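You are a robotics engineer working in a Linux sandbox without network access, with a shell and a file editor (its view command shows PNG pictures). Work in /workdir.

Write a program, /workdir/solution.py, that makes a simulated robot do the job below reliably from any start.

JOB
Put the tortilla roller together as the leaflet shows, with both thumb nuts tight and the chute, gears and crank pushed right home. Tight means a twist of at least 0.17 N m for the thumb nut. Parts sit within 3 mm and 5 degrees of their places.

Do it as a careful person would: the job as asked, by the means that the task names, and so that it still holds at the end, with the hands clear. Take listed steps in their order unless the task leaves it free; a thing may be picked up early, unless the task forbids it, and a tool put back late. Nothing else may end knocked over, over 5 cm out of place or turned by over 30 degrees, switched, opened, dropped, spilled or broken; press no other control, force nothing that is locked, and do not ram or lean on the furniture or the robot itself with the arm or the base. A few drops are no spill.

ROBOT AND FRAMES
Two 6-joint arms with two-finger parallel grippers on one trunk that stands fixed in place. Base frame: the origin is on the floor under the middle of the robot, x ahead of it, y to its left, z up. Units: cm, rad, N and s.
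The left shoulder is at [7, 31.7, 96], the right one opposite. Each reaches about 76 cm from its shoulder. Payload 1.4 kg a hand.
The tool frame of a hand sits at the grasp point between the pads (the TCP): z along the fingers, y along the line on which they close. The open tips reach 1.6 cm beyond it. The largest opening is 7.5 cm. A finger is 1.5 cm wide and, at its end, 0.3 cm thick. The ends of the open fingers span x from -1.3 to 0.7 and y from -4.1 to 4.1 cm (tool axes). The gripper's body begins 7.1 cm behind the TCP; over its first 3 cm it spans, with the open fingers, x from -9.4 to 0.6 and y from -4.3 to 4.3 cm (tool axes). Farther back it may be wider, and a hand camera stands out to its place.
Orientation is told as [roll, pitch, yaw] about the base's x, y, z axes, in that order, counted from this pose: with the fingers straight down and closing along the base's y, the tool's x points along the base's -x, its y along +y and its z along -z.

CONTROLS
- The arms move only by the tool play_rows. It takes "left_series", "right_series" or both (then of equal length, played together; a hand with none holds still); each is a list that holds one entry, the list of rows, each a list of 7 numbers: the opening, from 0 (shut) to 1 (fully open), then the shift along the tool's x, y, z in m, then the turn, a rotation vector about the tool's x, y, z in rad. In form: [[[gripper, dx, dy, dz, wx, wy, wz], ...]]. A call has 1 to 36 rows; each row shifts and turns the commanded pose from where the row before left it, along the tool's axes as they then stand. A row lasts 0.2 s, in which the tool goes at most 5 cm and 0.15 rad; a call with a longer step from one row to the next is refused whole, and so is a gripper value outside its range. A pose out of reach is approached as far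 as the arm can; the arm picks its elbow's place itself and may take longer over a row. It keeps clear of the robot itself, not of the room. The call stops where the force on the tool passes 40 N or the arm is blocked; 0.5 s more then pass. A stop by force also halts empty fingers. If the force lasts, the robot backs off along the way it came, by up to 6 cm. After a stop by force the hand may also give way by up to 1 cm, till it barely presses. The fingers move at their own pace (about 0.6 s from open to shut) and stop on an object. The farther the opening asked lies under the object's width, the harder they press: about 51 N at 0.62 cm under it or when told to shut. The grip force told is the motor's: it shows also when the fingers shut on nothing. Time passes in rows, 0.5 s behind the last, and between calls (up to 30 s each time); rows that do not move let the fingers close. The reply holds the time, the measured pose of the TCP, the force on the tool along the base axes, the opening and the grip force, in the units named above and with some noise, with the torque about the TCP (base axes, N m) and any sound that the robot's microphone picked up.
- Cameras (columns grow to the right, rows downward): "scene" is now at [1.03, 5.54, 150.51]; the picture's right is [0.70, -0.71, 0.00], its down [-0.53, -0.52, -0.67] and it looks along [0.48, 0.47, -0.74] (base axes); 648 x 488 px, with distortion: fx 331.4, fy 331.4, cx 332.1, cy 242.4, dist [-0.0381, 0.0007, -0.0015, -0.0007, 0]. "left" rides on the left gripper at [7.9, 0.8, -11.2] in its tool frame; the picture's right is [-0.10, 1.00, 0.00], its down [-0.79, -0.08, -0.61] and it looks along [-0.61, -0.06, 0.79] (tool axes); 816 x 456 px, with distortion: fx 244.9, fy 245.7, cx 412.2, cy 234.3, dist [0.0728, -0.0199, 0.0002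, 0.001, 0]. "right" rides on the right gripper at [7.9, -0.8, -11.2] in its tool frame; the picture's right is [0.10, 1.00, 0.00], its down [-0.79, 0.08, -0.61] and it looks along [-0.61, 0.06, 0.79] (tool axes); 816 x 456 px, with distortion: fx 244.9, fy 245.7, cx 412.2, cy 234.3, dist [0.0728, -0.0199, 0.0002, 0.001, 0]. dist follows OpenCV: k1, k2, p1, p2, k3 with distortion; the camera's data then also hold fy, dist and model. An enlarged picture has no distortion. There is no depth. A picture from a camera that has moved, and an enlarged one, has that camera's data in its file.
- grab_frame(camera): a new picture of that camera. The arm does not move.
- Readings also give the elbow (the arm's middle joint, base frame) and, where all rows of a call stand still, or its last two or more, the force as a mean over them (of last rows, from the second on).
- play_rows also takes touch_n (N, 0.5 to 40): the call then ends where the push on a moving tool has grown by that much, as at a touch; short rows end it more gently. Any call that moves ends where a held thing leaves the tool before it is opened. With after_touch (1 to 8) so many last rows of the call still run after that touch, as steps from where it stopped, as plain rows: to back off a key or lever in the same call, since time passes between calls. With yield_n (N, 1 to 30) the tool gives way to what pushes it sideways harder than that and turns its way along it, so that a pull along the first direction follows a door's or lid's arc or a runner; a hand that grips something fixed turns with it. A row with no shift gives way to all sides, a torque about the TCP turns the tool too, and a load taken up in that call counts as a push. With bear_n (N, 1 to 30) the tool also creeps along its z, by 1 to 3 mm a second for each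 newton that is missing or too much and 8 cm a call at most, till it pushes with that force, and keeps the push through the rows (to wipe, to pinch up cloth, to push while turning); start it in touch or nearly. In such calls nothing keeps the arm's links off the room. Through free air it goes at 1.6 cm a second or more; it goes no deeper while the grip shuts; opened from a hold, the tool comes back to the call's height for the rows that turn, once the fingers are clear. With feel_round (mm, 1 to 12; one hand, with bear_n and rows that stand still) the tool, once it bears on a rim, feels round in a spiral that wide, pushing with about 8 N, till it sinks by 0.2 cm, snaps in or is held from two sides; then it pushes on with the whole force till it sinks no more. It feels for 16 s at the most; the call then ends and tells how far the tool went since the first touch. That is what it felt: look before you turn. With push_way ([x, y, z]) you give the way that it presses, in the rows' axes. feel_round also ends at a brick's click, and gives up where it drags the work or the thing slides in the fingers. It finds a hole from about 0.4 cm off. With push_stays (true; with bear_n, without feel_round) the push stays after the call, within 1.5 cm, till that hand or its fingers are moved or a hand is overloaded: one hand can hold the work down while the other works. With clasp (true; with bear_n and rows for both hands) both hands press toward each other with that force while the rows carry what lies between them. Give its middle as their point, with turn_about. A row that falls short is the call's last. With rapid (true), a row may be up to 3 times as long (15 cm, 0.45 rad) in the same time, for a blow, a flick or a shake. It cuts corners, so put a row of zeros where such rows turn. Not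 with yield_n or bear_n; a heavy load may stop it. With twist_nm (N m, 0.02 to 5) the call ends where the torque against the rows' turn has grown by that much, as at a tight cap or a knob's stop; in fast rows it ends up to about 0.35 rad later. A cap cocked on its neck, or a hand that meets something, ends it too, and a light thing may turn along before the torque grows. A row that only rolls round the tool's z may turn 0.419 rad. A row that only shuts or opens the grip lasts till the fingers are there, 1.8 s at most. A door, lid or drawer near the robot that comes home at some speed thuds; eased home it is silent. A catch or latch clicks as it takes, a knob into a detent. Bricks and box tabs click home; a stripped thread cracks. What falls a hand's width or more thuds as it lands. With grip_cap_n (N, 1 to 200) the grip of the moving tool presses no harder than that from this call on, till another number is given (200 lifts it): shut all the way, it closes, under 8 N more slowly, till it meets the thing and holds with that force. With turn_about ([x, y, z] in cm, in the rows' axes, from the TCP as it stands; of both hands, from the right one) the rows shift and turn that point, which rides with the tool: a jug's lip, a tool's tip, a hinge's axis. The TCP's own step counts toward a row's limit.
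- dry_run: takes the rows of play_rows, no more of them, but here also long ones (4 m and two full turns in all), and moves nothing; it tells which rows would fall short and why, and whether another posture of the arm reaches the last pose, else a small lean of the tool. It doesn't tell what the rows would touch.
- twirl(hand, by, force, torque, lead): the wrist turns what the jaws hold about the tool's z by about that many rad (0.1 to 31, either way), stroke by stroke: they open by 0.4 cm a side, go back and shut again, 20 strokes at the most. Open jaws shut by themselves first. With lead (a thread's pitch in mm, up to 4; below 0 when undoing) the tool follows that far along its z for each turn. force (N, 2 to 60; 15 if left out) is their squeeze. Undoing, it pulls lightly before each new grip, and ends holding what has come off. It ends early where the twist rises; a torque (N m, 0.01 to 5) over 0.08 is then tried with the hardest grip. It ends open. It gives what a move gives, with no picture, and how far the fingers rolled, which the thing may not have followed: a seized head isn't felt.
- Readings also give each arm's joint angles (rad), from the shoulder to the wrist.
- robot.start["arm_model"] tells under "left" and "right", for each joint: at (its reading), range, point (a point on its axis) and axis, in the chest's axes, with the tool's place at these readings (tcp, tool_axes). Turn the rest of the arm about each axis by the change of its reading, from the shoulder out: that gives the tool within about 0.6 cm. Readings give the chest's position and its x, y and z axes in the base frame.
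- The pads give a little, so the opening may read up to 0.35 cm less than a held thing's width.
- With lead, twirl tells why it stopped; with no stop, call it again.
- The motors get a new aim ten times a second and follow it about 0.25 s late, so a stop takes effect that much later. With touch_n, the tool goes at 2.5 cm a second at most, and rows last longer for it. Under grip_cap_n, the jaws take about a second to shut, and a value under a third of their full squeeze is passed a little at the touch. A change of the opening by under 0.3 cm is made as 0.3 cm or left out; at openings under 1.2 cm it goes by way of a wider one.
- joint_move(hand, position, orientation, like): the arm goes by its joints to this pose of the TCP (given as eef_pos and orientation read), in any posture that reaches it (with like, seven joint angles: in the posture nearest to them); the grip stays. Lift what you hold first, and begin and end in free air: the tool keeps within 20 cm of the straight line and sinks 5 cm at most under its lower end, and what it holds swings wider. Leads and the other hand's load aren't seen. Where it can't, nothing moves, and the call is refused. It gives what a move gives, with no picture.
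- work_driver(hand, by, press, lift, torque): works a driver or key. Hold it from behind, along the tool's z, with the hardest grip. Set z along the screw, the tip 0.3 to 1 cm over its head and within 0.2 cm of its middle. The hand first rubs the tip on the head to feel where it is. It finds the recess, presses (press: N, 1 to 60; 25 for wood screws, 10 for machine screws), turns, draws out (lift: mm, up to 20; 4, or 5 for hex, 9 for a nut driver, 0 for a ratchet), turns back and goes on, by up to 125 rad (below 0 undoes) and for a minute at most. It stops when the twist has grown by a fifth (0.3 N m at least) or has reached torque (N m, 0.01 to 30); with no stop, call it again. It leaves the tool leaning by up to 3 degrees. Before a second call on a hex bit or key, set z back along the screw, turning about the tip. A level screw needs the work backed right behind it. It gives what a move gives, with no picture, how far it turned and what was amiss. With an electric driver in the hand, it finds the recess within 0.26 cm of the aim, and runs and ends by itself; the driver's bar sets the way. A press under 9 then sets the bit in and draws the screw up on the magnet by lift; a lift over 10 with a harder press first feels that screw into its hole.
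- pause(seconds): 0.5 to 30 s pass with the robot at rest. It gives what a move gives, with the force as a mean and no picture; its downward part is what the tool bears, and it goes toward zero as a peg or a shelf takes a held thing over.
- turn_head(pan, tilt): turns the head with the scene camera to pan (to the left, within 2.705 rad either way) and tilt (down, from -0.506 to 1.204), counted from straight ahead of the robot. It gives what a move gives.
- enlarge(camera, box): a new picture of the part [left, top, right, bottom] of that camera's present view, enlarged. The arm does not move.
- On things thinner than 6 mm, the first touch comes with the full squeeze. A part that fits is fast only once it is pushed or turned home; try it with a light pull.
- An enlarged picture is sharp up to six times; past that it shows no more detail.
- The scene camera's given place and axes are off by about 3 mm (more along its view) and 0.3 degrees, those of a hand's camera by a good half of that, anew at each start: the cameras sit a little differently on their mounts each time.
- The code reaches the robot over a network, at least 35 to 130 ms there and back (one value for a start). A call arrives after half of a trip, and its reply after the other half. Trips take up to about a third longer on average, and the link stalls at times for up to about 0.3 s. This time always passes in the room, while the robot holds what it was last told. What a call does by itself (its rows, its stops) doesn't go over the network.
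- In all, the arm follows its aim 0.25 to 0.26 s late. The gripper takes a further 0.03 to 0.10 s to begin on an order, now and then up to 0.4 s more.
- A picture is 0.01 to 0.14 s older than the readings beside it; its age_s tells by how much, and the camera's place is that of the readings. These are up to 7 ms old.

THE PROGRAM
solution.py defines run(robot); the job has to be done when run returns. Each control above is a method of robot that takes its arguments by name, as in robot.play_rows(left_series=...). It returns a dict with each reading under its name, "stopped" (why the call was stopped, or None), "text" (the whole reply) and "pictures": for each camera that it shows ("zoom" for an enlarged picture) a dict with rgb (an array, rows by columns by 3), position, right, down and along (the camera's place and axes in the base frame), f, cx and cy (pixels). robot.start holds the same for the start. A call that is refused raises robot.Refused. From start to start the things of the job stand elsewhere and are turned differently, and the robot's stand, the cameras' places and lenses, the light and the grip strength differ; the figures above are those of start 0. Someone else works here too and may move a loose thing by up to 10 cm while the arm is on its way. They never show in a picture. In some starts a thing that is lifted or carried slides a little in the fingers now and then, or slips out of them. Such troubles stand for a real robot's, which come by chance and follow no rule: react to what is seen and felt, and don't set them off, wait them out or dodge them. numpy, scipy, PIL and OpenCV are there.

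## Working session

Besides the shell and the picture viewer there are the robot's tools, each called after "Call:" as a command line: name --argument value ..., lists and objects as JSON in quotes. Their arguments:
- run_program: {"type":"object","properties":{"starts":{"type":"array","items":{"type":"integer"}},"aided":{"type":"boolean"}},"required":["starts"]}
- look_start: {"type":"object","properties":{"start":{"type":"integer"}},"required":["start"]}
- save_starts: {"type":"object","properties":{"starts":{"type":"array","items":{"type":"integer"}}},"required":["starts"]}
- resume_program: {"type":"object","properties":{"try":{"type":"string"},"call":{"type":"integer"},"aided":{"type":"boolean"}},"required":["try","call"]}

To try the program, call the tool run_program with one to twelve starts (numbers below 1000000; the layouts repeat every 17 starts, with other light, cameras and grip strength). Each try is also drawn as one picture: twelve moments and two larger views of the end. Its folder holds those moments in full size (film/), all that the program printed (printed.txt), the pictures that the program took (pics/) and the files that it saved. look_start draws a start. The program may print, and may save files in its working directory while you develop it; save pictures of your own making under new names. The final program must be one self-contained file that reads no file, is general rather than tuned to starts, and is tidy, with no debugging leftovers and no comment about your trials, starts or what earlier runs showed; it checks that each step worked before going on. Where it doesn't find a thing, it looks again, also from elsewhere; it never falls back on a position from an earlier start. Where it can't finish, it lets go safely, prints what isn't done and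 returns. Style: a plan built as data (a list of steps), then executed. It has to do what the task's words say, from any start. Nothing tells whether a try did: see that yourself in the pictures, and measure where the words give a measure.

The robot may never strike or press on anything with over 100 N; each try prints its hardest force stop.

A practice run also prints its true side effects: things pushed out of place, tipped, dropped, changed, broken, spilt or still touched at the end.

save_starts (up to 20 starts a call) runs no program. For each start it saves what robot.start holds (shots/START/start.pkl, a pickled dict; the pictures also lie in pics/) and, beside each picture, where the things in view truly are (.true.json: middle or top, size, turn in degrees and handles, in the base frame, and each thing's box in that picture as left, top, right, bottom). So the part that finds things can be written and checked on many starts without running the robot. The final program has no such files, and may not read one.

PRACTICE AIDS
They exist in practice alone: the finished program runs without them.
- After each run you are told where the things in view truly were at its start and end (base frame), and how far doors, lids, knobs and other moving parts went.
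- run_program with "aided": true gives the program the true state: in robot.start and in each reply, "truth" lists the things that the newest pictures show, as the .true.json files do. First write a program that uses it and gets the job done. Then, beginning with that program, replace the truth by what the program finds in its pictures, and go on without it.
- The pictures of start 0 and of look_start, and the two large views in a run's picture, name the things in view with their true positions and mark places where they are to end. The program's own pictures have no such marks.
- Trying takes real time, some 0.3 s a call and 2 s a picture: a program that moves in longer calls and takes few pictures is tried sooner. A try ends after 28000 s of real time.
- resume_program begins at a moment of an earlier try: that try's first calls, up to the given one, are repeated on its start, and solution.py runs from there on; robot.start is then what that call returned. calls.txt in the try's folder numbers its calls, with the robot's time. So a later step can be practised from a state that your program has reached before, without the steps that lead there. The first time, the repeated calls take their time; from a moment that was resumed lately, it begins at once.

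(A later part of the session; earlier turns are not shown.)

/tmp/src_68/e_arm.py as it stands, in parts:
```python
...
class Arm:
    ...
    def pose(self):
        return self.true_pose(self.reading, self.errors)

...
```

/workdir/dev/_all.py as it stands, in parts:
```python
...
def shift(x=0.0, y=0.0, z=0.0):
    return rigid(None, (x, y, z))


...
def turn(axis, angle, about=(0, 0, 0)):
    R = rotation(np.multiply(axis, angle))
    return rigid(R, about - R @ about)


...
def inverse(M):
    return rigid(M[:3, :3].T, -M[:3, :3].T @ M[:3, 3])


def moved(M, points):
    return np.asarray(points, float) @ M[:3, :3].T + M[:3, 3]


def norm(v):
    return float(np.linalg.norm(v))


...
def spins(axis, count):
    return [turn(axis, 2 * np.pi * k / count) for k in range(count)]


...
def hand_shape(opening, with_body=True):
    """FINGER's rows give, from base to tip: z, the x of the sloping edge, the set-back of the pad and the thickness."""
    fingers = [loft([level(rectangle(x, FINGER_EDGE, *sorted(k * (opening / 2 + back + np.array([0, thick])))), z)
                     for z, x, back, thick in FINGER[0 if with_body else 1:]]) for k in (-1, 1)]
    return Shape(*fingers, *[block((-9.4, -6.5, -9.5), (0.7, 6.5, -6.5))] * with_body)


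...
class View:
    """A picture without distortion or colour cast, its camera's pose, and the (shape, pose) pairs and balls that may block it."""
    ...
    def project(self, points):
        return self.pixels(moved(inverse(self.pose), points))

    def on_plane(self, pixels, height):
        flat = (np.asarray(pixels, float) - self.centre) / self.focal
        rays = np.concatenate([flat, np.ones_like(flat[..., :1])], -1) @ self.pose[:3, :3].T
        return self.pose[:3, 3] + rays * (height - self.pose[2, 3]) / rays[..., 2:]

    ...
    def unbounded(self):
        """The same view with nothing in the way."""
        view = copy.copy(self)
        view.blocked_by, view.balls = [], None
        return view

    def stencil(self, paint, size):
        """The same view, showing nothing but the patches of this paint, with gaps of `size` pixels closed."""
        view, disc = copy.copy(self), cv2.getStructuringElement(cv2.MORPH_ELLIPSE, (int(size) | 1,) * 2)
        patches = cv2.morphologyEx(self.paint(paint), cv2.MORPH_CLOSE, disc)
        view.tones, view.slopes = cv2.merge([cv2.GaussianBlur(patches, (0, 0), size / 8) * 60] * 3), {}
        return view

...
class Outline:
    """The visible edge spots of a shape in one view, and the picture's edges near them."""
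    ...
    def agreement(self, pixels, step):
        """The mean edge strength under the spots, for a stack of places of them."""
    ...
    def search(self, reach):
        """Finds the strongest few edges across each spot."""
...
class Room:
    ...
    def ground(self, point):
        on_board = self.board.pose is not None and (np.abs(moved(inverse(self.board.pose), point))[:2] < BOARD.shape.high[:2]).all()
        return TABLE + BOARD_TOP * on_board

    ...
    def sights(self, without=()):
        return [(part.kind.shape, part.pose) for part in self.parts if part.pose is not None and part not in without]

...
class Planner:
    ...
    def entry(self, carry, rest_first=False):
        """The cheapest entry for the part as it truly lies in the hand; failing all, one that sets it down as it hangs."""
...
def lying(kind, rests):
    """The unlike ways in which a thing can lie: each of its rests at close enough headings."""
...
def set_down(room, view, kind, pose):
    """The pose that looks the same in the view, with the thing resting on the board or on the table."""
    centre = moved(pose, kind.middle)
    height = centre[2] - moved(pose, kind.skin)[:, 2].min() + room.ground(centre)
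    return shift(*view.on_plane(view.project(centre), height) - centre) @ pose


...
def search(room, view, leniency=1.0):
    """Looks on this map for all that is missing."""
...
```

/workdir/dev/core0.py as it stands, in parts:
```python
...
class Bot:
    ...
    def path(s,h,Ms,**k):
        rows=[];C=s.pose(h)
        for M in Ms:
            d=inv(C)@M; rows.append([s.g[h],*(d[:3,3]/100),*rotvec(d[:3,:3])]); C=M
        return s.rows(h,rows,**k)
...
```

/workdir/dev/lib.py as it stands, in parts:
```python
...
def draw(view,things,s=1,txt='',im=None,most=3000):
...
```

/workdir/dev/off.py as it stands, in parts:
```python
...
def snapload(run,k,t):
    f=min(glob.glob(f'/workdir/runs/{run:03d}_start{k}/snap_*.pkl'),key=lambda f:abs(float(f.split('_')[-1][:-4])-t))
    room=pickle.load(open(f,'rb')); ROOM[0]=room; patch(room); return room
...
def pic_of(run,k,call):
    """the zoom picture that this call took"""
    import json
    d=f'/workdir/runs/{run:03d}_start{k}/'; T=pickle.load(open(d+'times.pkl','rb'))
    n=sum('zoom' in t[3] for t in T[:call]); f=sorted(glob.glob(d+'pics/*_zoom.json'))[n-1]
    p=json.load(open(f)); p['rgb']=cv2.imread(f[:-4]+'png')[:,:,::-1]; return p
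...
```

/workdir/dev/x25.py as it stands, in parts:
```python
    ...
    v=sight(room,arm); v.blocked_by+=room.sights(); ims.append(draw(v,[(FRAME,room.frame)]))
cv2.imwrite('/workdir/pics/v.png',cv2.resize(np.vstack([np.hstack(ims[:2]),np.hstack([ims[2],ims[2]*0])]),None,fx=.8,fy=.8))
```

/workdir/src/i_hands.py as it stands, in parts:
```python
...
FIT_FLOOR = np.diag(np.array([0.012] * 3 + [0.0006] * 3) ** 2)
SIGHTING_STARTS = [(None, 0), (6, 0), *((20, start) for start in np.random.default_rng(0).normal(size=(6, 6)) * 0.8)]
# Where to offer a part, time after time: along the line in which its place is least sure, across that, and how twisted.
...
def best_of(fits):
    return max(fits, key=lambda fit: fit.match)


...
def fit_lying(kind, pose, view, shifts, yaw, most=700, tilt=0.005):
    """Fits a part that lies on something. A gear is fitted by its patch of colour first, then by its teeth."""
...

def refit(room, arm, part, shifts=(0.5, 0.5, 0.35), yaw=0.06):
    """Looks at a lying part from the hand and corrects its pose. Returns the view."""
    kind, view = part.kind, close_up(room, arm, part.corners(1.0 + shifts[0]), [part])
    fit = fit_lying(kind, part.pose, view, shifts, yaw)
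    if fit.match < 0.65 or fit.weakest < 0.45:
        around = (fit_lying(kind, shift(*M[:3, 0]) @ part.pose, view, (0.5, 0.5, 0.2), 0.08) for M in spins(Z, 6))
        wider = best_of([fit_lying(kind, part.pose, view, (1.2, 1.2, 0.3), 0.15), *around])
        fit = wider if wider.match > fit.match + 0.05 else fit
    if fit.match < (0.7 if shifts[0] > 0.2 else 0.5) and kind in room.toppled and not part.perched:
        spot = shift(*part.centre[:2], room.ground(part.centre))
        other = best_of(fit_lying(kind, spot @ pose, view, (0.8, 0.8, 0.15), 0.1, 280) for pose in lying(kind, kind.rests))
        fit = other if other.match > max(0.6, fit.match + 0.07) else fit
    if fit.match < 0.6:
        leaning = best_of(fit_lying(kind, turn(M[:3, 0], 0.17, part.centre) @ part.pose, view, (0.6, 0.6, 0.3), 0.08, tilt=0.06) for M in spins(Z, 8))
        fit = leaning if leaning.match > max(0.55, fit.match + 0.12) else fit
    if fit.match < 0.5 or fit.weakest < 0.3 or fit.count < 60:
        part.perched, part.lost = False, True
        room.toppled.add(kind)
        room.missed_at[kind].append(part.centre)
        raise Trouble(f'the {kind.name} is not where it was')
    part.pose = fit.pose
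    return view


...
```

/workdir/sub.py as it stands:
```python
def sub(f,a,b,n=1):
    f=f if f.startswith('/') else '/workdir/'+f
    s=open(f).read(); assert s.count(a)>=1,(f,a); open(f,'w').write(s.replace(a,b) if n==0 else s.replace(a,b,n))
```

```bash
cd /workdir; cat dev/full.py | cut -c1-260
```

```text
"""the whole plan with logs and snapshots"""
from run import *
import json
OPT=json.load(open('/workdir/dev/opt.json'))
_print=print
def P(*a): _print(*a,flush=True)
def snapshot(room,tag):
    link=room.link; robot=link.robot; link.robot=None; room.calls=CALLS[0]
    pics=link.readings.pop('pictures',None)
    for o in (*room.arms,room.head):
        o.lens.slopes,o.lens.paints={}, {}
    View.__getstate__=_viewstate
    pickle.dump(room,open(f"snap_{link.readings['time']:.1f}.pkl",'wb')); link.robot=robot; del View.__getstate__
    P(f"== {tag} (call {CALLS[0]}, t={link.readings['time']:.0f}, real {time.time()-T0:.0f})")
def _red(self): return (_kind,(self.name,))
def _kind(name): return next(k for k in vars(lib).values() if isinstance(k,Kind) and k.name==name)
Kind.__reduce__=_red
def _viewstate(self):
    d=dict(self.__dict__); d.update(smooth=None,tones=None,rgb=None,slopes={},paints={},blocked_by=[]); return d
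def wrap_fn(owner,name,after=None,before=None):
    f=getattr(owner,name)
    def g(*a,**k):
        if before: before(*a,**k)
        r=f(*a,**k)
        if after: after(r,*a,**k)
        return r
    setattr(owner,name,g)
ROOM=[None]
def patch(room):
    for p in room.parts: p.__dict__.setdefault('perched',False); p.__dict__.setdefault('lost',False)
    for k,v in dict(toppled=set(),missed_at=collections.defaultdict(list),poor_holds=[],wanted=collections.Counter(),unseen=np.zeros((0,3))).items(): room.__dict__.setdefault(k,v)
    for a in (*room.arms,room.head): a.__dict__.setdefault('gains',1)
    for a in room.arms: a.__dict__.setdefault('at_rest',False)
def R(M): return rel(ROOM[0],M)
wrap_fn(lib,'attempt',before=lambda room,step,failed: snapshot(room,step.title+(' AFTER SETBACK' if failed else '')))
wrap_fn(lib,'gauge',after=lambda r,room,slot: P(f' gauge {slot.name} {r:.2f}'))
wrap_fn(lib,'read_square',after=lambda r,*a: P(f' square {wrap(r,np.pi/2)/DEG:.1f}'))
wrap_fn(lib,'end_match',after=lambda r,*a: P(f'   ends {r:.2f}'))
wrap_fn(lib,'look_for',after=lambda r,room,view,kinds,l: cv2.imwrite(f'map{CALLS[0]}.jpg',draw(view.unbounded(),room.sights(),most=500)) if kinds[0] is NUT else 0)
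wrap_fn(lib,'balance_colours',after=lambda r,room,c: P(' gains',c.gains))
wrap_fn(lib,'survey',after=lambda r,room: 0)
def _hold(h,pl,arms,near=None):
    if h is None: P(' hold NONE'); return
    T=inverse(pl.room.frame)@pl.part.pose@h.same@h.grip; P(f' hold {pl.kind.name} {h.arm.name} cost={h.cost:.1f} w={h.width:.1f} p={T[:3,3].round(1)} z={T[:3,2].round(2)} y={T[:3,1].round(2)}')
wrap_fn(Planner,'hold',after=_hold)
def _entry(e,pl,c,rest_first=False):
    if e is None: P(' entry NONE'); return
    T=inverse(pl.room.frame)@c.tool_for(e.poses[-1]); P(f' entry final={e.rest is None} cost={e.cost:.1f} p={T[:3,3].round(1)} z={T[:3,2].round(2)} y={T[:3,1].round(2)}')
wrap_fn(Planner,'entry',after=_entry)
wrap_fn(Carry,'measure',after=lambda r,c: P(f'  at {R(c.pose)}',r))
wrap_fn(Carry,'lead',after=lambda r,c,*a: P(f'  led {R(c.pose)} f={c.arm.force}'))
wrap_fn(Carry,'let_go',before=lambda c: P(f'  let go {R(c.pose)}'))
wrap_fn(lib,'pinch',after=lambda r,room,p,h: P(f'  grip {h.arm.opening}'))
T0=time.time()
_c=Link.call
def capped(self,control,**a):
    if self.readings['time']>OPT.get('cap',1900): raise RuntimeError('time cap')
    return _c(self,control,**a)
Link.call=capped
def run(robot):
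    VERB[0]=OPT.get('verb',0)
    if robot.start['time']>0.5:
        k=os.path.basename(os.getcwd()).split('_')[1]
        f=min(sorted(glob.glob(f"/workdir/runs/*_{k}/snap_*.pkl"))[::-1],key=lambda f:abs(float(f.split('_')[-1][:-4])-robot.start['time']))
        room=pickle.load(open(f,'rb')); P('time',robot.start['time'],f)
        room.link.robot=robot; room.link.readings.update(robot.start); CALLS[0]=room.calls; P('resumed from',f)
    else: room=Room(Link(robot))
    ROOM[0]=room
    patch(room)
    if 'clear the way for the chute' in room.done: room.done.add('find what the head could not see')
    if OPT.get('exec'): exec(OPT['exec'])
    if 'until' in OPT: del lib.PLAN[OPT['until']:]
    lib.MOST_SETBACKS=OPT.get('setbacks',4)
    out=sys.stdout; sys.stdout=open('log.txt','w')
    try:
        exec(open('/workdir/dev/'+OPT['test']).read(),dict(globals(),room=room)) if OPT.get('test') else lib.work(room,robot.Refused)
        snapshot(room,'end'); free_the_hands(room)
        photo(room,moved(room.frame,FRAME_BOX*1.5),'end')
    except Exception: traceback.print_exc(file=sys.stdout)
    P({k:round(v) for k,v in SPENT.items()},'cpu',round(time.process_time()))
    pickle.dump(TIMES,open('times.pkl','wb'))
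    sys.stdout.close(); sys.stdout=out
    L=open('log.txt').read().split('\n')
    print(*[l[:200] for l in L if l.startswith(('Setback','Traceback')) or 'rror' in l],*[l for l in L if l.startswith('==')][-1:],f'undone {sum(not is_done(room,s) for s in lib.PLAN)}',sep='\n')
```

```bash
cd /workdir; grep -B3 -h "fit#280 " runs/068_start97/log.txt | cut -c1-110; grep -B2 -h "fit#545 " runs/068_start96/log.txt | cut -c1-110; grep -B2 -h "fit#613 " runs/068_start96/log.txt | cut -c1-110; grep -c . /dev/null; grep -H "is not where it was" runs/0[4-6]*/log.txt | grep Setback | sed 's/runs.//; s/.log.txt:Setback at ".*": the//; s/is not where it was.//' | sort | uniq -c | awk '{printf "%s %s x%s; ", $2,$3,$1}'; sed -n 50,84p src/c_models.py; grep -n "def draw" -A16 dev/*.py | cut -c1-220 | head -24
```

```text
 hold nut left cost=1.4 w=2.3 p=[-16.9 -15.8   2.3] z=[-0.28 -0.12 -0.95] y=[ 0.16  0.97 -0.17]
   call435 left {} p=[44.16, 34.15, 79.83] f=[-2.5, -0.1, 0.5] tq=[-0.01, 0.0, 0.02] o=5.29 g=0.0  
   call436 left {} p=[44.17, 34.14, 79.84] f=[-1.7, 0.8, 0.6] tq=[0.01, 0.04, 0.0] o=5.29 g=0.0  
   fit#280 nut m=0.18 w=0.14 n=418 d=[-0.64 -1.4  -0.64] [ -0.3  -1.6 -13.2] 0.1s
   call576 left {} p=[40.26, 34.78, 80.66] f=[1.7, 0.2, -1.2] tq=[0.01, -0.05, -0.01] o=7.48 g=0.1  
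   call577 left {} p=[40.26, 34.77, 80.65] f=[1.4, -0.5, 0.5] tq=[-0.02, 0.02, -0.02] o=7.48 g=0.0  
   fit#545 gear m=0.24 w=0.23 n=417 d=[-0.15  0.08  0.29] [-0.2  0.1  4.8] 0.1s
   call598 left {} p=[40.12, 34.75, 80.68] f=[2.0, -0.7, -0.5] tq=[0.01, -0.01, -0.02] o=7.48 g=0.0  
   call599 left {} p=[40.11, 34.75, 80.67] f=[1.1, 0.5, 1.1] tq=[-0.01, 0.0, -0.02] o=7.48 g=0.0  
   fit#613 gear m=0.25 w=0.24 n=416 d=[ 0.13 -0.27  0.04] [-0.  -0.1  5.6] 0.1s
0
045_start12 bar x1; 045_start9 nut x1; 047_start4 forming x2; 049_start21 crank x1; 049_start22 bar x1; 049_start22 gear x3; 049_start26 bar x1; 049_start27 nut x1; 053_start19 nut x1; 053_start34 nut x1; 054_start35 bar x1; 054_start36 bar x1; 054_start46 bar x1; 055_start50 bar x1; 055_start53 bar x1; 055_start68 plain x1; 059_start52 hopper x1; 059_start56 plain x1; 059_start58 crank x1; 059_start60 nut x1; 059_start62 nut x1; 061_start74 nut x1; 061_start78 nut x1; 061_start80 bar x1; 063_start87 chute x1; 063_start92 nut x1; 068_start102 bar x1; 068_start103 gear x1; 068_start94 chute x1; 068_start96 gear x2; 068_start97 nut x3;     found = []
    for depth in depths:
        for tilt in tilts:
            z = rotation(np.multiply(closing, tilt * DEG)) @ approach
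            for y in (np.array(closing, float), np.negative(closing)):
                pose = rigid(np.array([np.cross(y, z), y, z]).T, point) @ shift(0.35 * depth - 0.06, 0, depth - FINGER_END)
                found.append((pose, width, cost + 0.5 * (max(depths) - depth)))
    return found


def all_round(ways, turns):
    return [(M @ pose, width, cost) for M in turns for pose, width, cost in ways]


class Kind:
    """A kind of part: its looks, its bulk, how it can be held and can lie, which turns leave it the same,
    and by how much the hand opens to let it go."""

    def __init__(self, name, colour, shape, solids, ways, rests, alike=(np.eye(4),), axle=None, release=0.7):
        self.name, self.colour, self.shape, self.solids, self.alike, self.axle = name, colour, shape, solids, np.array(alike), axle
        self.skin, self.release = skin(solids), release
        self.core = np.array([moved(M, share * half * (np.arange(3) == half.argmax())) for M, half, _ in solids for share in (-0.6, 0, 0.6)])
        self.middle, self.size = (shape.low + shape.high) / 2, (shape.high - shape.low).max()
        self.grips, self.widths, self.costs = (np.array([way[k] for way in ways]) for k in range(3))
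        self.rests = [self.grounded(M) for M in rests]

    def grounded(self, M):
        """The pose with this turn in which the part just touches the ground, over the origin."""
        return shift(*-moved(M, self.middle)[:2], -moved(M, self.skin)[:, 2].min()) @ M


FULL_TURN = range(0, 360, 10)
UPRIGHT = np.eye(4)


dev/_all.py:1718:    def draw_back(self, poses):
dev/_all.py-1719-        """Takes the part out the way it came. Tells whether it comes."""
dev/_all.py-1720-        return not any(self.arm.glide(self.tool_for(pose), 0.6, touch_n=28) for pose in poses[1::-1])
dev/_all.py-1721-
dev/_all.py-1722-    def let_go(self):
dev/_all.py-1723-        """Opens the hand and draws it back. Tells whether it comes free."""
dev/_all.py-1724-        start, self.part.pose, self.room.carry = self.arm.pose, self.pose, None
dev/_all.py-1725-        self.arm.grip(self.width + self.part.kind.release)
dev/_all.py-1726-        stopped = self.arm.glide(self.arm.pose @ shift(z=-3), 0.6)
dev/_all.py-1727-        return not stopped or norm(gap(start, self.arm.pose)[:3]) > 1
dev/_all.py-1728-
dev/_all.py-1729-    def take_again(self):
dev/_all.py-1730-        self.arm.grip(0)
dev/_all.py-1731-        self.room.carry = self
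dev/_all.py-1732-
dev/_all.py-1733-    def abandon(self):
dev/_all.py-1734-        """Lets go without knowing how the part comes to rest."""
--
dev/lib.py:10:def draw(view,things,s=1,txt='',im=None,most=3000):
dev/lib.py-11-    if im is None:
dev/lib.py-12-        im=(255*(view.rgb[:,:,::-1]/255.)**0.8).astype(np.uint8)
dev/lib.py-13-        im=cv2.resize(im,None,fx=s,fy=s,interpolation=cv2.INTER_CUBIC)
dev/lib.py-14-    for sh,P in things:
dev/lib.py-15-        o=Outline(sh,P,view,most)
```

```bash
mkdir -p /tmp/w; cd /tmp/w; cat > cases.py <<'E'
from off import *
import re
def cases():
    out=[]
    for f in sorted(glob.glob('/workdir/runs/0[4-6]*_start*/log.txt')):
        d=f.split('/')[-2]; run,k=int(d[:3]),int(d.split('start')[1]); L=open(f).read().split('\n')
        if not os.path.exists(f[:-7]+'times.pkl') or not re.search(r'\(call 0,',L[0]+L[1]+L[2]): continue
        for i,l in enumerate(L):
            m=re.match(r'Setback at ".*": the (\w+).* is not where it was',l)
            if m:
                nxt=next(x for x in L[i:] if x.startswith('==')); call=int(re.search(r'call (\d+)',nxt)[1]); t=float(re.search(r't=(\d+)',nxt)[1])
                side=next(x for x in L[i::-1] if x.startswith('   call')).split()[1]
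                out.append((run,k,m[1],call,t,side))
    return out
def load(c):
    run,k,name,call,t,side=c
    room=snapload(run,k,t); p=pic_of(run,k,call); arm=next(a for a in room.arms if a.name==side)
    view=View(p,arm.pose@arm.mount,gains=arm.gains)
    part=next((q for q in room.parts if q.kind.name.startswith(name) and q.lost),None)
    view.blocked_by=[(hand_shape(arm.opening),arm.pose)]+room.sights([room.board,part])+[(FRAME,room.frame)]
    return room,part,view
if __name__=='__main__':
    for c in cases(): print(c)
E
PYTHONPATH=/workdir/dev:$PYTHONPATH python cases.py | grep -v "fit#" | tr '\n' ' '; sed -n 156,163p /workdir/src/e_arm.py
```

```text
    def look(self, points, least=0.17):
        self.come_to_rest()
        self.lens.pose = self.pose @ self.mount
        picture = self.link.call('enlarge', camera=self.name, box=zoom_box(self.lens, points, least))['pictures']['zoom']
        return View(picture, self.lens.pose, [(hand_shape(self.opening), self.pose)], self.gains)

    def check_mount(self):Traceback (most recent call last):
  File "/tmp/w/cases.py", line 23, in <module>
    for c in cases(): print(c)
             ~~~~~^^
  File "/tmp/w/cases.py", line 12, in cases
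    side=next(x for x in L[i::-1] if x.startswith('   call')).split()[1]
         ~~~~^^^^^^^^^^^^^^^^^^^^^^^^^^^^^^^^^^^^^^^^^^^^^^^^
StopIteration
```

```bash
cd /tmp/w; python - <<'E'
s=open('cases.py').read()
s=s.replace("                side=next(x for x in L[i::-1] if x.startswith('   call')).split()[1]\n","                side=None\n")
s=s.replace("arm=next(a for a in room.arms if a.name==side)","arm=min(room.arms,key=lambda a:norm((a.pose@a.mount)[:3,3]-p['position']))")
open('cases.py','w').write(s)
E
cd /workdir; python - <<'E'
from sub import sub
sub('src/i_hands.py','''def refit(room, arm, part, shifts=(0.5, 0.5, 0.35), yaw=0.06):''','''def fit_tumbled(room, kind, spot, view):
    """Fits a part that may lie any way up within a few centimetres of this spot, also leaning on something."""
    scale, found = view.focal[0] / moved(inverse(view.pose), spot)[2], []
    shape, edges = (GEAR_BLANK, view.stencil('gold', 0.7 * scale)) if kind is GEAR else (kind.shape, view)
    offsets = np.stack(np.meshgrid(*[np.arange(-2.2 * scale, 2.2 * scale, 8)] * 2), -1).reshape(-1, 1, 2)
    for pose in (lean @ pose for pose in lying(kind, kind.rests) for lean in LEANS):
        pose = set_down(room, view, kind, shift(*spot - moved(pose, kind.middle)) @ pose)
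        outline, centre = Outline(shape, pose, edges.unbounded(), 120), moved(pose, kind.middle)
        scores = outline.agreement(outline.pixels + offsets, 8) + np.zeros(len(offsets))
        there = view.on_plane(view.project(centre) + offsets[scores.argmax(), 0], centre[2])
        found.append((scores.max(), set_down(room, view, kind, shift(*there - centre) @ pose)))
    return best_of(fit_lying(kind, pose, view, (0.3, 0.3, 0.4), 0.08, tilt=0.08) for _, pose in sorted(found, key=lambda entry: -entry[0])[:20])


def refit(room, arm, part, shifts=(0.5, 0.5, 0.35), yaw=0.06):''')
sub('src/i_hands.py','''SIGHTING_STARTS =''','''LEANS = [np.eye(4)] + [turn(M[:3, 0], lean) for M in spins(Z, 8) for lean in (0.25, 0.5)]
SIGHTING_STARTS =''')
E
./mk.sh full; cd /tmp/w; cat > t1.py <<'E'
from cases import *
from multiprocessing import Pool
def one(c):
    try:
        room,part,view=load(c)
        if part is None: return None
        t=time.process_time(); fit=fit_tumbled(room,part.kind,part.centre,view); t=time.process_time()-t
        cen=moved(fit.pose,part.kind.middle)
        im=draw(view,[(part.kind.shape,fit.pose)],txt=f'{c[:3]} {fit.match:.2f} {fit.weakest:.2f}',most=500)
        return c,fit.match,fit.weakest,fit.count,cen.round(1),round(norm(cen-part.centre),1),round(t,1),cv2.resize(im,(408,228),interpolation=cv2.INTER_AREA)
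    except Exception as e: return c,repr(e)
if __name__=='__main__':
    R=[r for r in Pool(10).map(one,cases(),1) if r]
    ims=[]
    for r in R:
        if len(r)==2: print(r); continue
        print(r[0][:3],f'{r[1]:.2f} {r[2]:.2f}',*r[3:7]); ims.append(r[-1])
    ims+=[ims[0]*0]*(-len(ims)%5)
    cv2.imwrite('/workdir/pics/v.png',np.vstack([np.hstack(ims[i:i+5]) for i in range(0,len(ims),5)]))
E
time PYTHONPATH=/workdir/dev:$PYTHONPATH python t1.py | grep -v "fit#"
```

```text
(54, 35, 'bar') 0.47 0.15 432 [41.1 11.9 75.5] 4.4 7.5
(54, 36, 'bar') 0.34 0.12 372 [39.1 -1.8 75.3] 3.4 7.6
(54, 46, 'bar') 0.23 0.03 542 [47.9  1.5 76.7] 4.1 5.4
(55, 50, 'bar') 0.28 0.00 295 [37.2  2.2 75.9] 2.9 6.7
(55, 53, 'bar') 0.90 0.89 297 [ 40.4 -30.4  75. ] 5.4 6.1
(55, 68, 'plain') 0.67 0.29 328 [31.7 65.4 76.2] 3.6 3.6
(59, 52, 'hopper') 0.40 0.25 517 [ 60.  -26.7  77.9] 6.0 3.0
(59, 56, 'plain') 0.48 0.37 403 [32.5 35.9 79. ] 4.0 4.1
(59, 58, 'crank') 0.50 0.29 472 [ 42.8 -27.3  74.2] 2.8 11.5
(59, 60, 'nut') 0.52 0.20 242 [38.  20.7 76. ] 5.3 7.6
(59, 62, 'nut') 0.59 0.11 249 [46.8 26.9 74.3] 4.8 6.8
(61, 74, 'nut') 0.00 0.00 0 [33.5  0.2 74.8] 4.3 1.6
(61, 78, 'nut') 0.55 0.54 190 [37.5  7.1 75.9] 2.7 5.3
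(61, 80, 'bar') 0.35 0.01 287 [46.8 33.1 76.3] 6.9 3.1
(63, 87, 'chute') 0.27 0.17 514 [ 51.3 -12.9  77.9] 4.0 5.8
(63, 92, 'nut') 0.44 0.08 339 [44.   5.9 76.2] 3.1 9.0
(68, 102, 'bar') 0.31 0.07 344 [44.4 17.2 75.1] 3.3 4.9
(68, 103, 'gear') 0.26 0.08 393 [52.3 41.2 76.1] 4.7 11.6
(68, 94, 'chute') 0.29 0.24 447 [61.5 -8.3 79.9] 3.4 5.8
(68, 96, 'gear') 0.83 0.82 439 [40.8 34.9 75.7] 1.2 12.3
(68, 96, 'gear') 0.83 0.82 440 [40.8 34.9 75.7] 1.1 12.9
(68, 97, 'nut') 0.50 0.36 252 [42.7 38.  76.2] 3.0 9.3
(68, 97, 'nut') 0.57 0.08 270 [51.  52.9 77.7] 2.6 7.3
(68, 97, 'nut') 0.59 0.15 326 [49.  55.1 76.2] 2.6 7.2
real	1m28.820s
user	2m44.754s
sys	0m4.147s
```

View /workdir/pics/v.png

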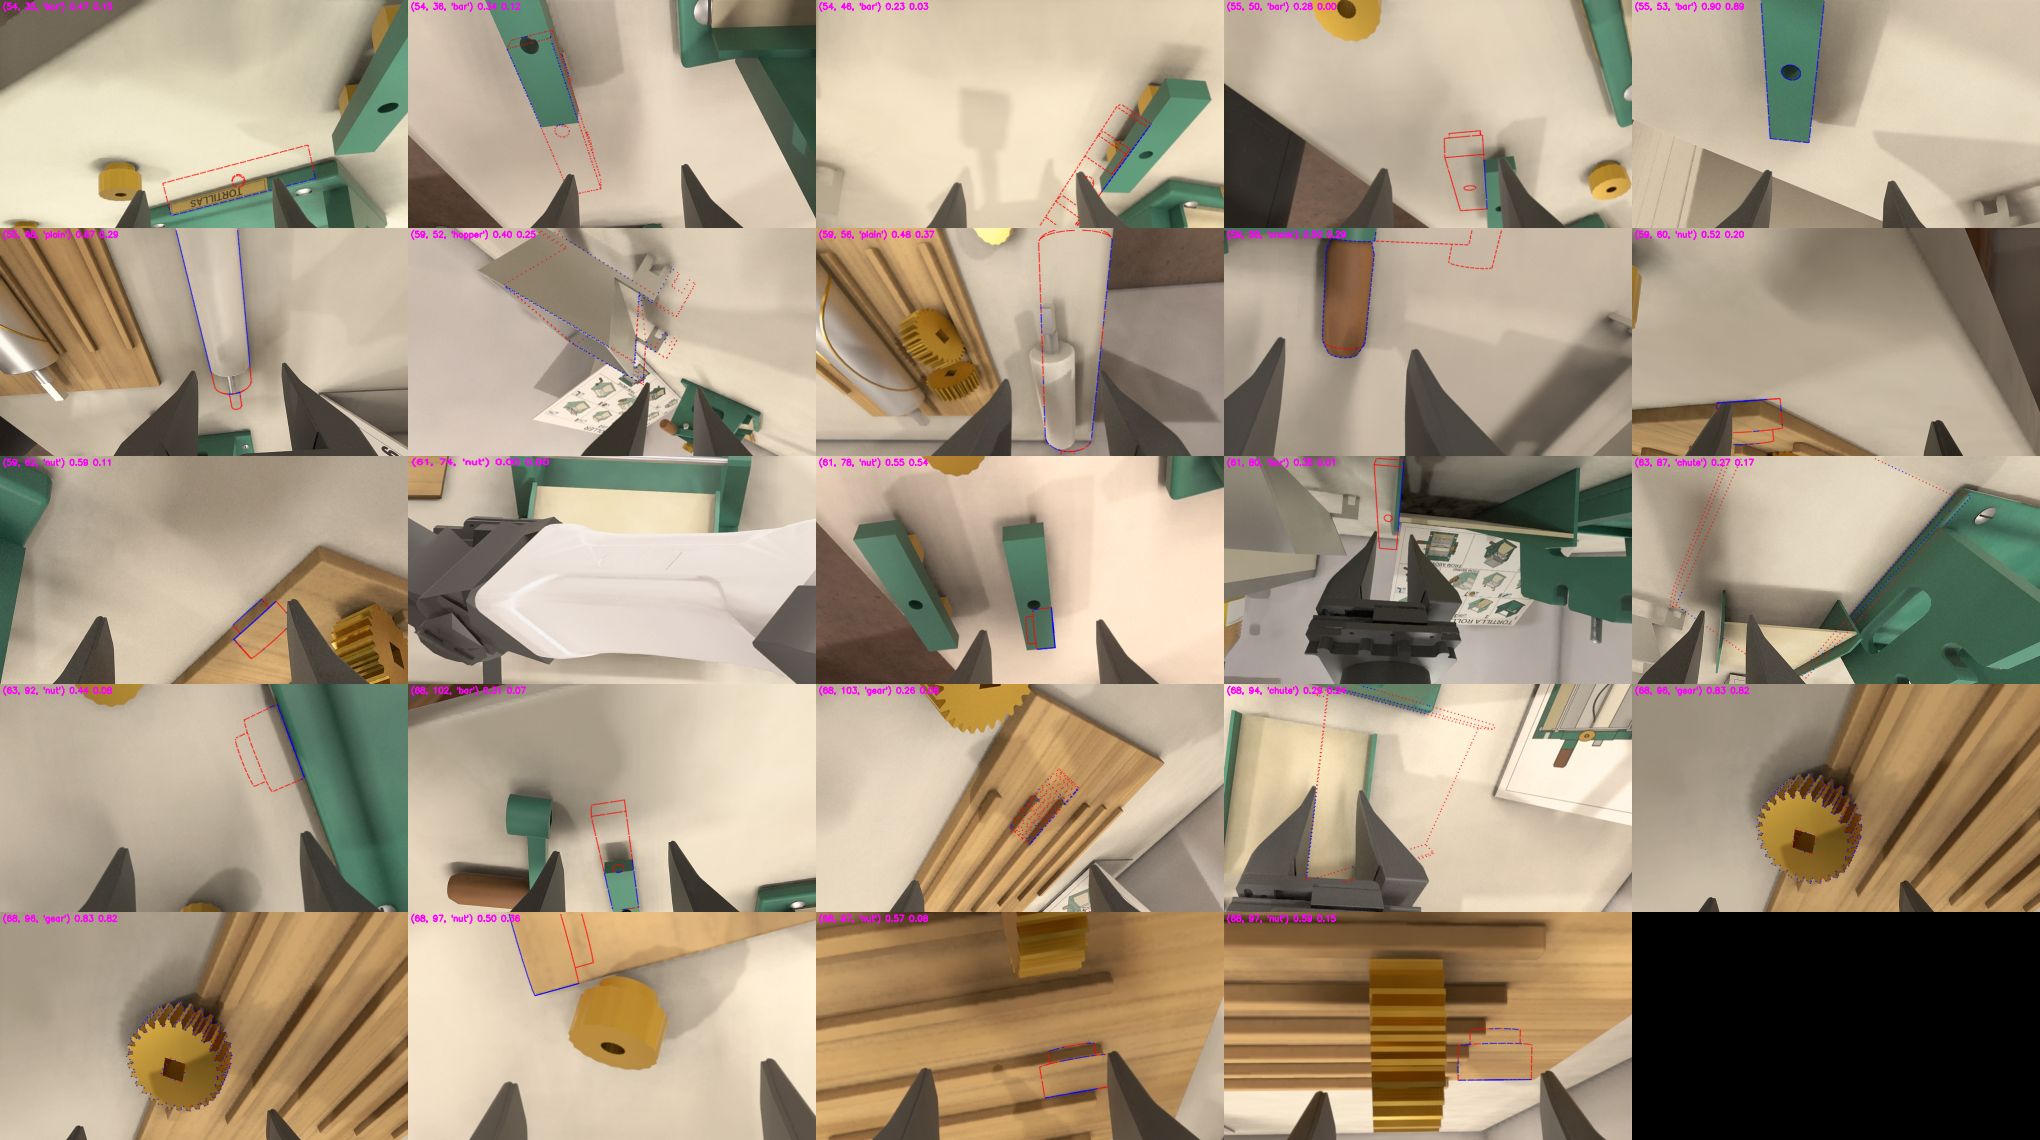

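```bash
cd /tmp/w; cat > t2.py <<'E'
from cases import *
c=[c for c in cases() if c[:2]==(68,97)][0]
room,part,view=load(c); kind=part.kind; spot=part.centre; print(spot,room.ground(spot))
scale=view.focal[0]/moved(inverse(view.pose),spot)[2]; print(scale)
offsets=np.stack(np.meshgrid(*[np.arange(-2.2*scale,2.2*scale,8)]*2),-1).reshape(-1,1,2); found=[]
for pose in (lean@pose for pose in lying(kind,kind.rests) for lean in LEANS):
    pose=set_down(room,view,kind,shift(*spot-moved(pose,kind.middle))@pose)
    outline,centre=Outline(kind.shape,pose,view.unbounded(),120),moved(pose,kind.middle)
    scores=outline.agreement(outline.pixels+offsets,8)
    there=view.on_plane(view.project(centre)+offsets[scores.argmax(),0],centre[2])
    found.append((scores.max(),set_down(room,view,kind,shift(*there-centre)@pose),len(outline.points)))
found.sort(key=lambda e:-e[0]); n=0
for k,(s,p,m) in enumerate(found):
    cen=moved(p,kind.middle)
    if k<3 or norm(cen[:2]-(43.7,35.4))<1 and (n:=n+1)<14:
        f=fit_lying(kind,p,view,(0.3,0.3,0.4),0.08,tilt=0.08); print(k,round(s,3),m,cen.round(1),p[:3,2].round(2),f'{f.match:.2f} {f.weakest:.2f}',moved(f.pose,kind.middle).round(1),f.pose[:3,2].round(2))
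E
PYTHONPATH=/workdir/dev:$PYTHONPATH python t2.py | grep -v "fit#"
```

```text
[43.865 35.532 75.151] 74.0
75.04523833271703
0 0.285 76 [43.5 35.4 75.1] [0.   0.25 0.97] 0.30 0.27 [43.5 35.3 74.9] [0.16 0.27 0.95]
1 0.281 74 [43.5 35.7 75.1] [ 0.17 -0.17  0.97] 0.34 0.31 [43.3 35.5 74.4] [ 0.2  -0.02  0.98]
2 0.266 78 [43.4 35.6 75.1] [ 0.25 -0.    0.97] 0.29 0.24 [43.3 35.4 74.5] [0.3  0.08 0.95]
3 0.261 75 [43.5 35.5 74.8] [0. 0. 1.] 0.33 0.30 [43.4 35.5 74.6] [ 0.1  -0.02  0.99]
4 0.254 76 [43.5 35.4 75.1] [0.17 0.17 0.97] 0.35 0.31 [43.4 35.4 74.8] [0.21 0.1  0.97]
5 0.249 71 [43.5 35.4 75.3] [0.53 0.74 0.41] 0.34 0.28 [43.3 35.3 74.8] [0.57 0.73 0.38]
6 0.236 84 [43.5 35.6 75.2] [-0.45 -0.86 -0.25] 0.37 0.35 [43.5 35.5 74.8] [-0.53 -0.82 -0.22]
7 0.235 84 [43.5 35.6 75.3] [-0.52 -0.83 -0.21] 0.38 0.33 [43.6 35.6 75.2] [-0.55 -0.82 -0.15]
9 0.229 99 [43.5 35.6 75.3] [-0.34 -0.34 -0.88] 0.30 0.26 [43.5 35.5 75.3] [-0.31 -0.4  -0.86]
10 0.228 72 [43.3 35.6 75.3] [ 0.48 -0.    0.88] 0.31 0.29 [43.2 35.5 74.7] [0.49 0.05 0.87]
11 0.224 76 [43.4 35.6 75.4] [ 0.84 -0.29  0.46] 0.30 0.25 [43.3 35.5 74.7] [ 0.83 -0.26  0.49]
12 0.224 74 [43.5 35.4 75.4] [0.45 0.76 0.47] 0.33 0.24 [43.2 35.3 74.8] [0.56 0.65 0.52]
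13 0.223 76 [43.4 35.4 75.3] [0.34 0.34 0.88] 0.31 0.27 [43.3 35.3 74.8] [0.32 0.41 0.85]
14 0.221 81 [43.6 35.6 75.3] [-0.49 -0.84 -0.24] 0.37 0.34 [43.5 35.5 74.8] [-0.53 -0.82 -0.22]
15 0.221 73 [43.4 35.4 75.3] [0.64 0.68 0.35] 0.33 0.29 [43.3 35.3 74.7] [0.59 0.71 0.39]
16 0.22 70 [43.5 35.7 75.3] [ 0.   -0.48  0.88] 0.34 0.22 [43.5 35.5 75. ] [-0.12 -0.46  0.88]
```

```bash
cd /tmp/w; cat >> t2.py <<'E'
ims=[]
for k in (6,7):
    f=fit_lying(kind,found[k][1],view,(0.3,0.3,0.4),0.08,tilt=0.08)
    ims.append(draw(view,[(kind.shape,f.pose)],txt=f'{f.match:.2f}',most=500))
cv2.imwrite('/workdir/pics/v.png',np.hstack(ims))
E
PYTHONPATH=/workdir/dev:$PYTHONPATH python t2.py > /dev/null
```

```text
(no output)
```

View /workdir/pics/v.png

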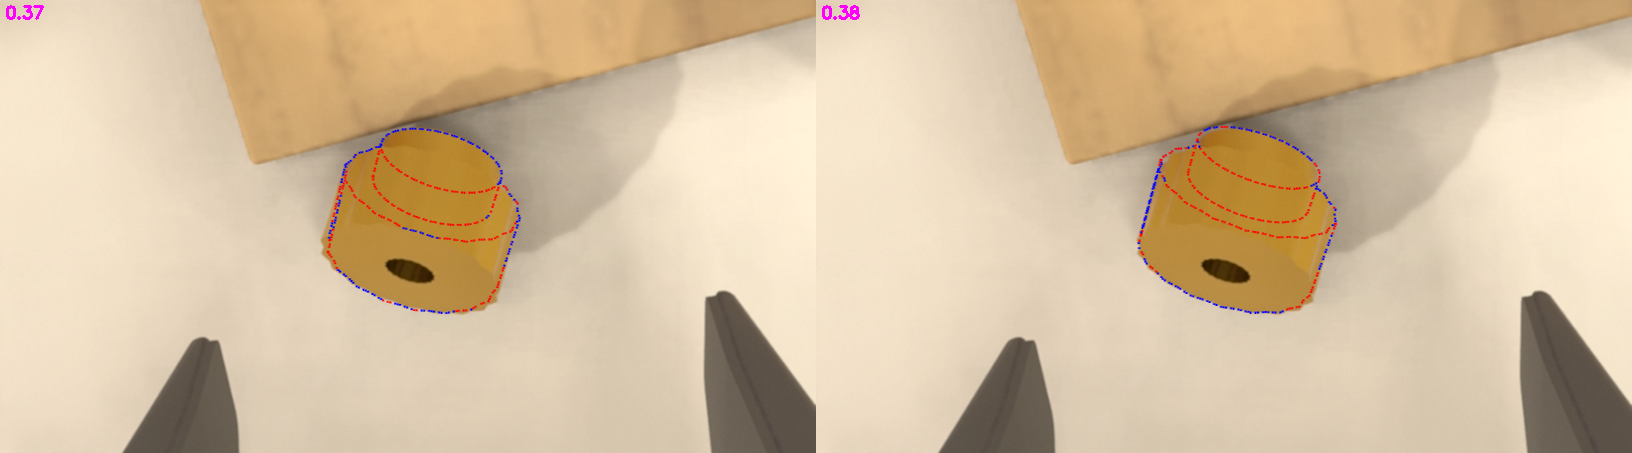

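```bash
cd /tmp/w; sed -i '/^for k,(s,p,m)/,$d' t2.py; cat >> t2.py <<'E'
res=[]
print(view.pose[:3,3].round(1))
for k,(s,p,m) in enumerate(found):
    cen=moved(p,kind.middle)
    if p[:2,2]@(-0.5,-0.85)>0.6 and p[2,2]>-0.1 and (n:=n+1)<16:
        f=fit_lying(kind,p,view,(0.3,0.3,0.4),0.08,tilt=0.08); print(k,round(s,3),m,cen.round(1),p[:3,2].round(2),f'{f.match:.2f} {f.weakest:.2f}',moved(f.pose,kind.middle).round(1),f.pose[:3,2].round(2)); res.append(f)
f=best_of(res)
cv2.imwrite('/workdir/pics/v.png',draw(view,[(kind.shape,f.pose)],txt=f'{f.match:.2f}',most=500))
E
PYTHONPATH=/workdir/dev:$PYTHONPATH python t2.py | grep -v "fit#"
```

```text
[43.865 35.532 75.151] 74.0
75.04523833271703
[48.2 38.3 92.7]
23 0.213 79 [43.4 35.2 75.3] [-0.63 -0.7   0.34] 0.34 0.26 [43.4 35.2 75.4] [-0.45 -0.84  0.32]
24 0.213 78 [43.5 35.4 75.3] [-0.52 -0.75  0.41] 0.32 0.26 [43.4 35.2 75.4] [-0.44 -0.84  0.32]
40 0.199 79 [43.6 35.6 75.2] [-0.52 -0.85 -0.06] 0.40 0.33 [43.6 35.6 75.4] [-0.56 -0.82 -0.13]
42 0.197 78 [42.9 37.6 76.1] [ 0.22 -0.95  0.21] 0.31 0.21 [43.1 37.8 76.4] [ 0.08 -0.98  0.16]
53 0.193 80 [43.6 35.6 75.4] [-0.43 -0.77  0.47] 0.39 0.23 [43.6 35.6 75.1] [-0.4  -0.8   0.45]
60 0.188 79 [43.5 35.6 75.4] [-0.28 -0.84  0.46] 0.75 0.69 [43.5 35.5 75.2] [-0.32 -0.69  0.65]
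84 0.177 70 [43.7 35.8 75.2] [-0.45 -0.86  0.25] 0.34 0.17 [43.7 35.8 75.1] [-0.5  -0.84  0.19]
85 0.177 85 [43.5 35.5 75.2] [-0.72 -0.7   0.  ] 0.38 0.34 [43.6 35.6 75.4] [-0.56 -0.82 -0.13]
87 0.176 82 [43.6 35.7 75.2] [-0.52 -0.85  0.06] 0.34 0.29 [43.6 35.6 75.3] [-0.53 -0.84 -0.13]
93 0.173 70 [43.7 35.8 75.3] [-0.49 -0.84  0.24] 0.28 0.18 [43.5 35.5 75.2] [-0.49 -0.87  0.04]
94 0.173 68 [42.8 37.6 76. ] [ 0.21 -0.97  0.11] 0.51 0.31 [43.  37.6 76. ] [ 0.02 -1.    0.08]
102 0.171 70 [43.  37.6 76.1] [-0.01 -0.98  0.18] 0.51 0.31 [43.  37.6 76. ] [ 0.02 -1.    0.08]
117 0.166 83 [43.5 35.4 75.1] [-0.72 -0.7  -0.  ] 0.38 0.34 [43.6 35.6 75.4] [-0.56 -0.82 -0.13]
123 0.164 83 [43.5 35.4 75.1] [-0.72 -0.7   0.01] 0.38 0.34 [43.6 35.6 75.4] [-0.54 -0.83 -0.13]
143 0.159 80 [43.4 35.2 75.3] [-0.7  -0.67  0.25] 0.27 0.17 [43.5 35.5 75.3] [-0.53 -0.85  0.07]
```

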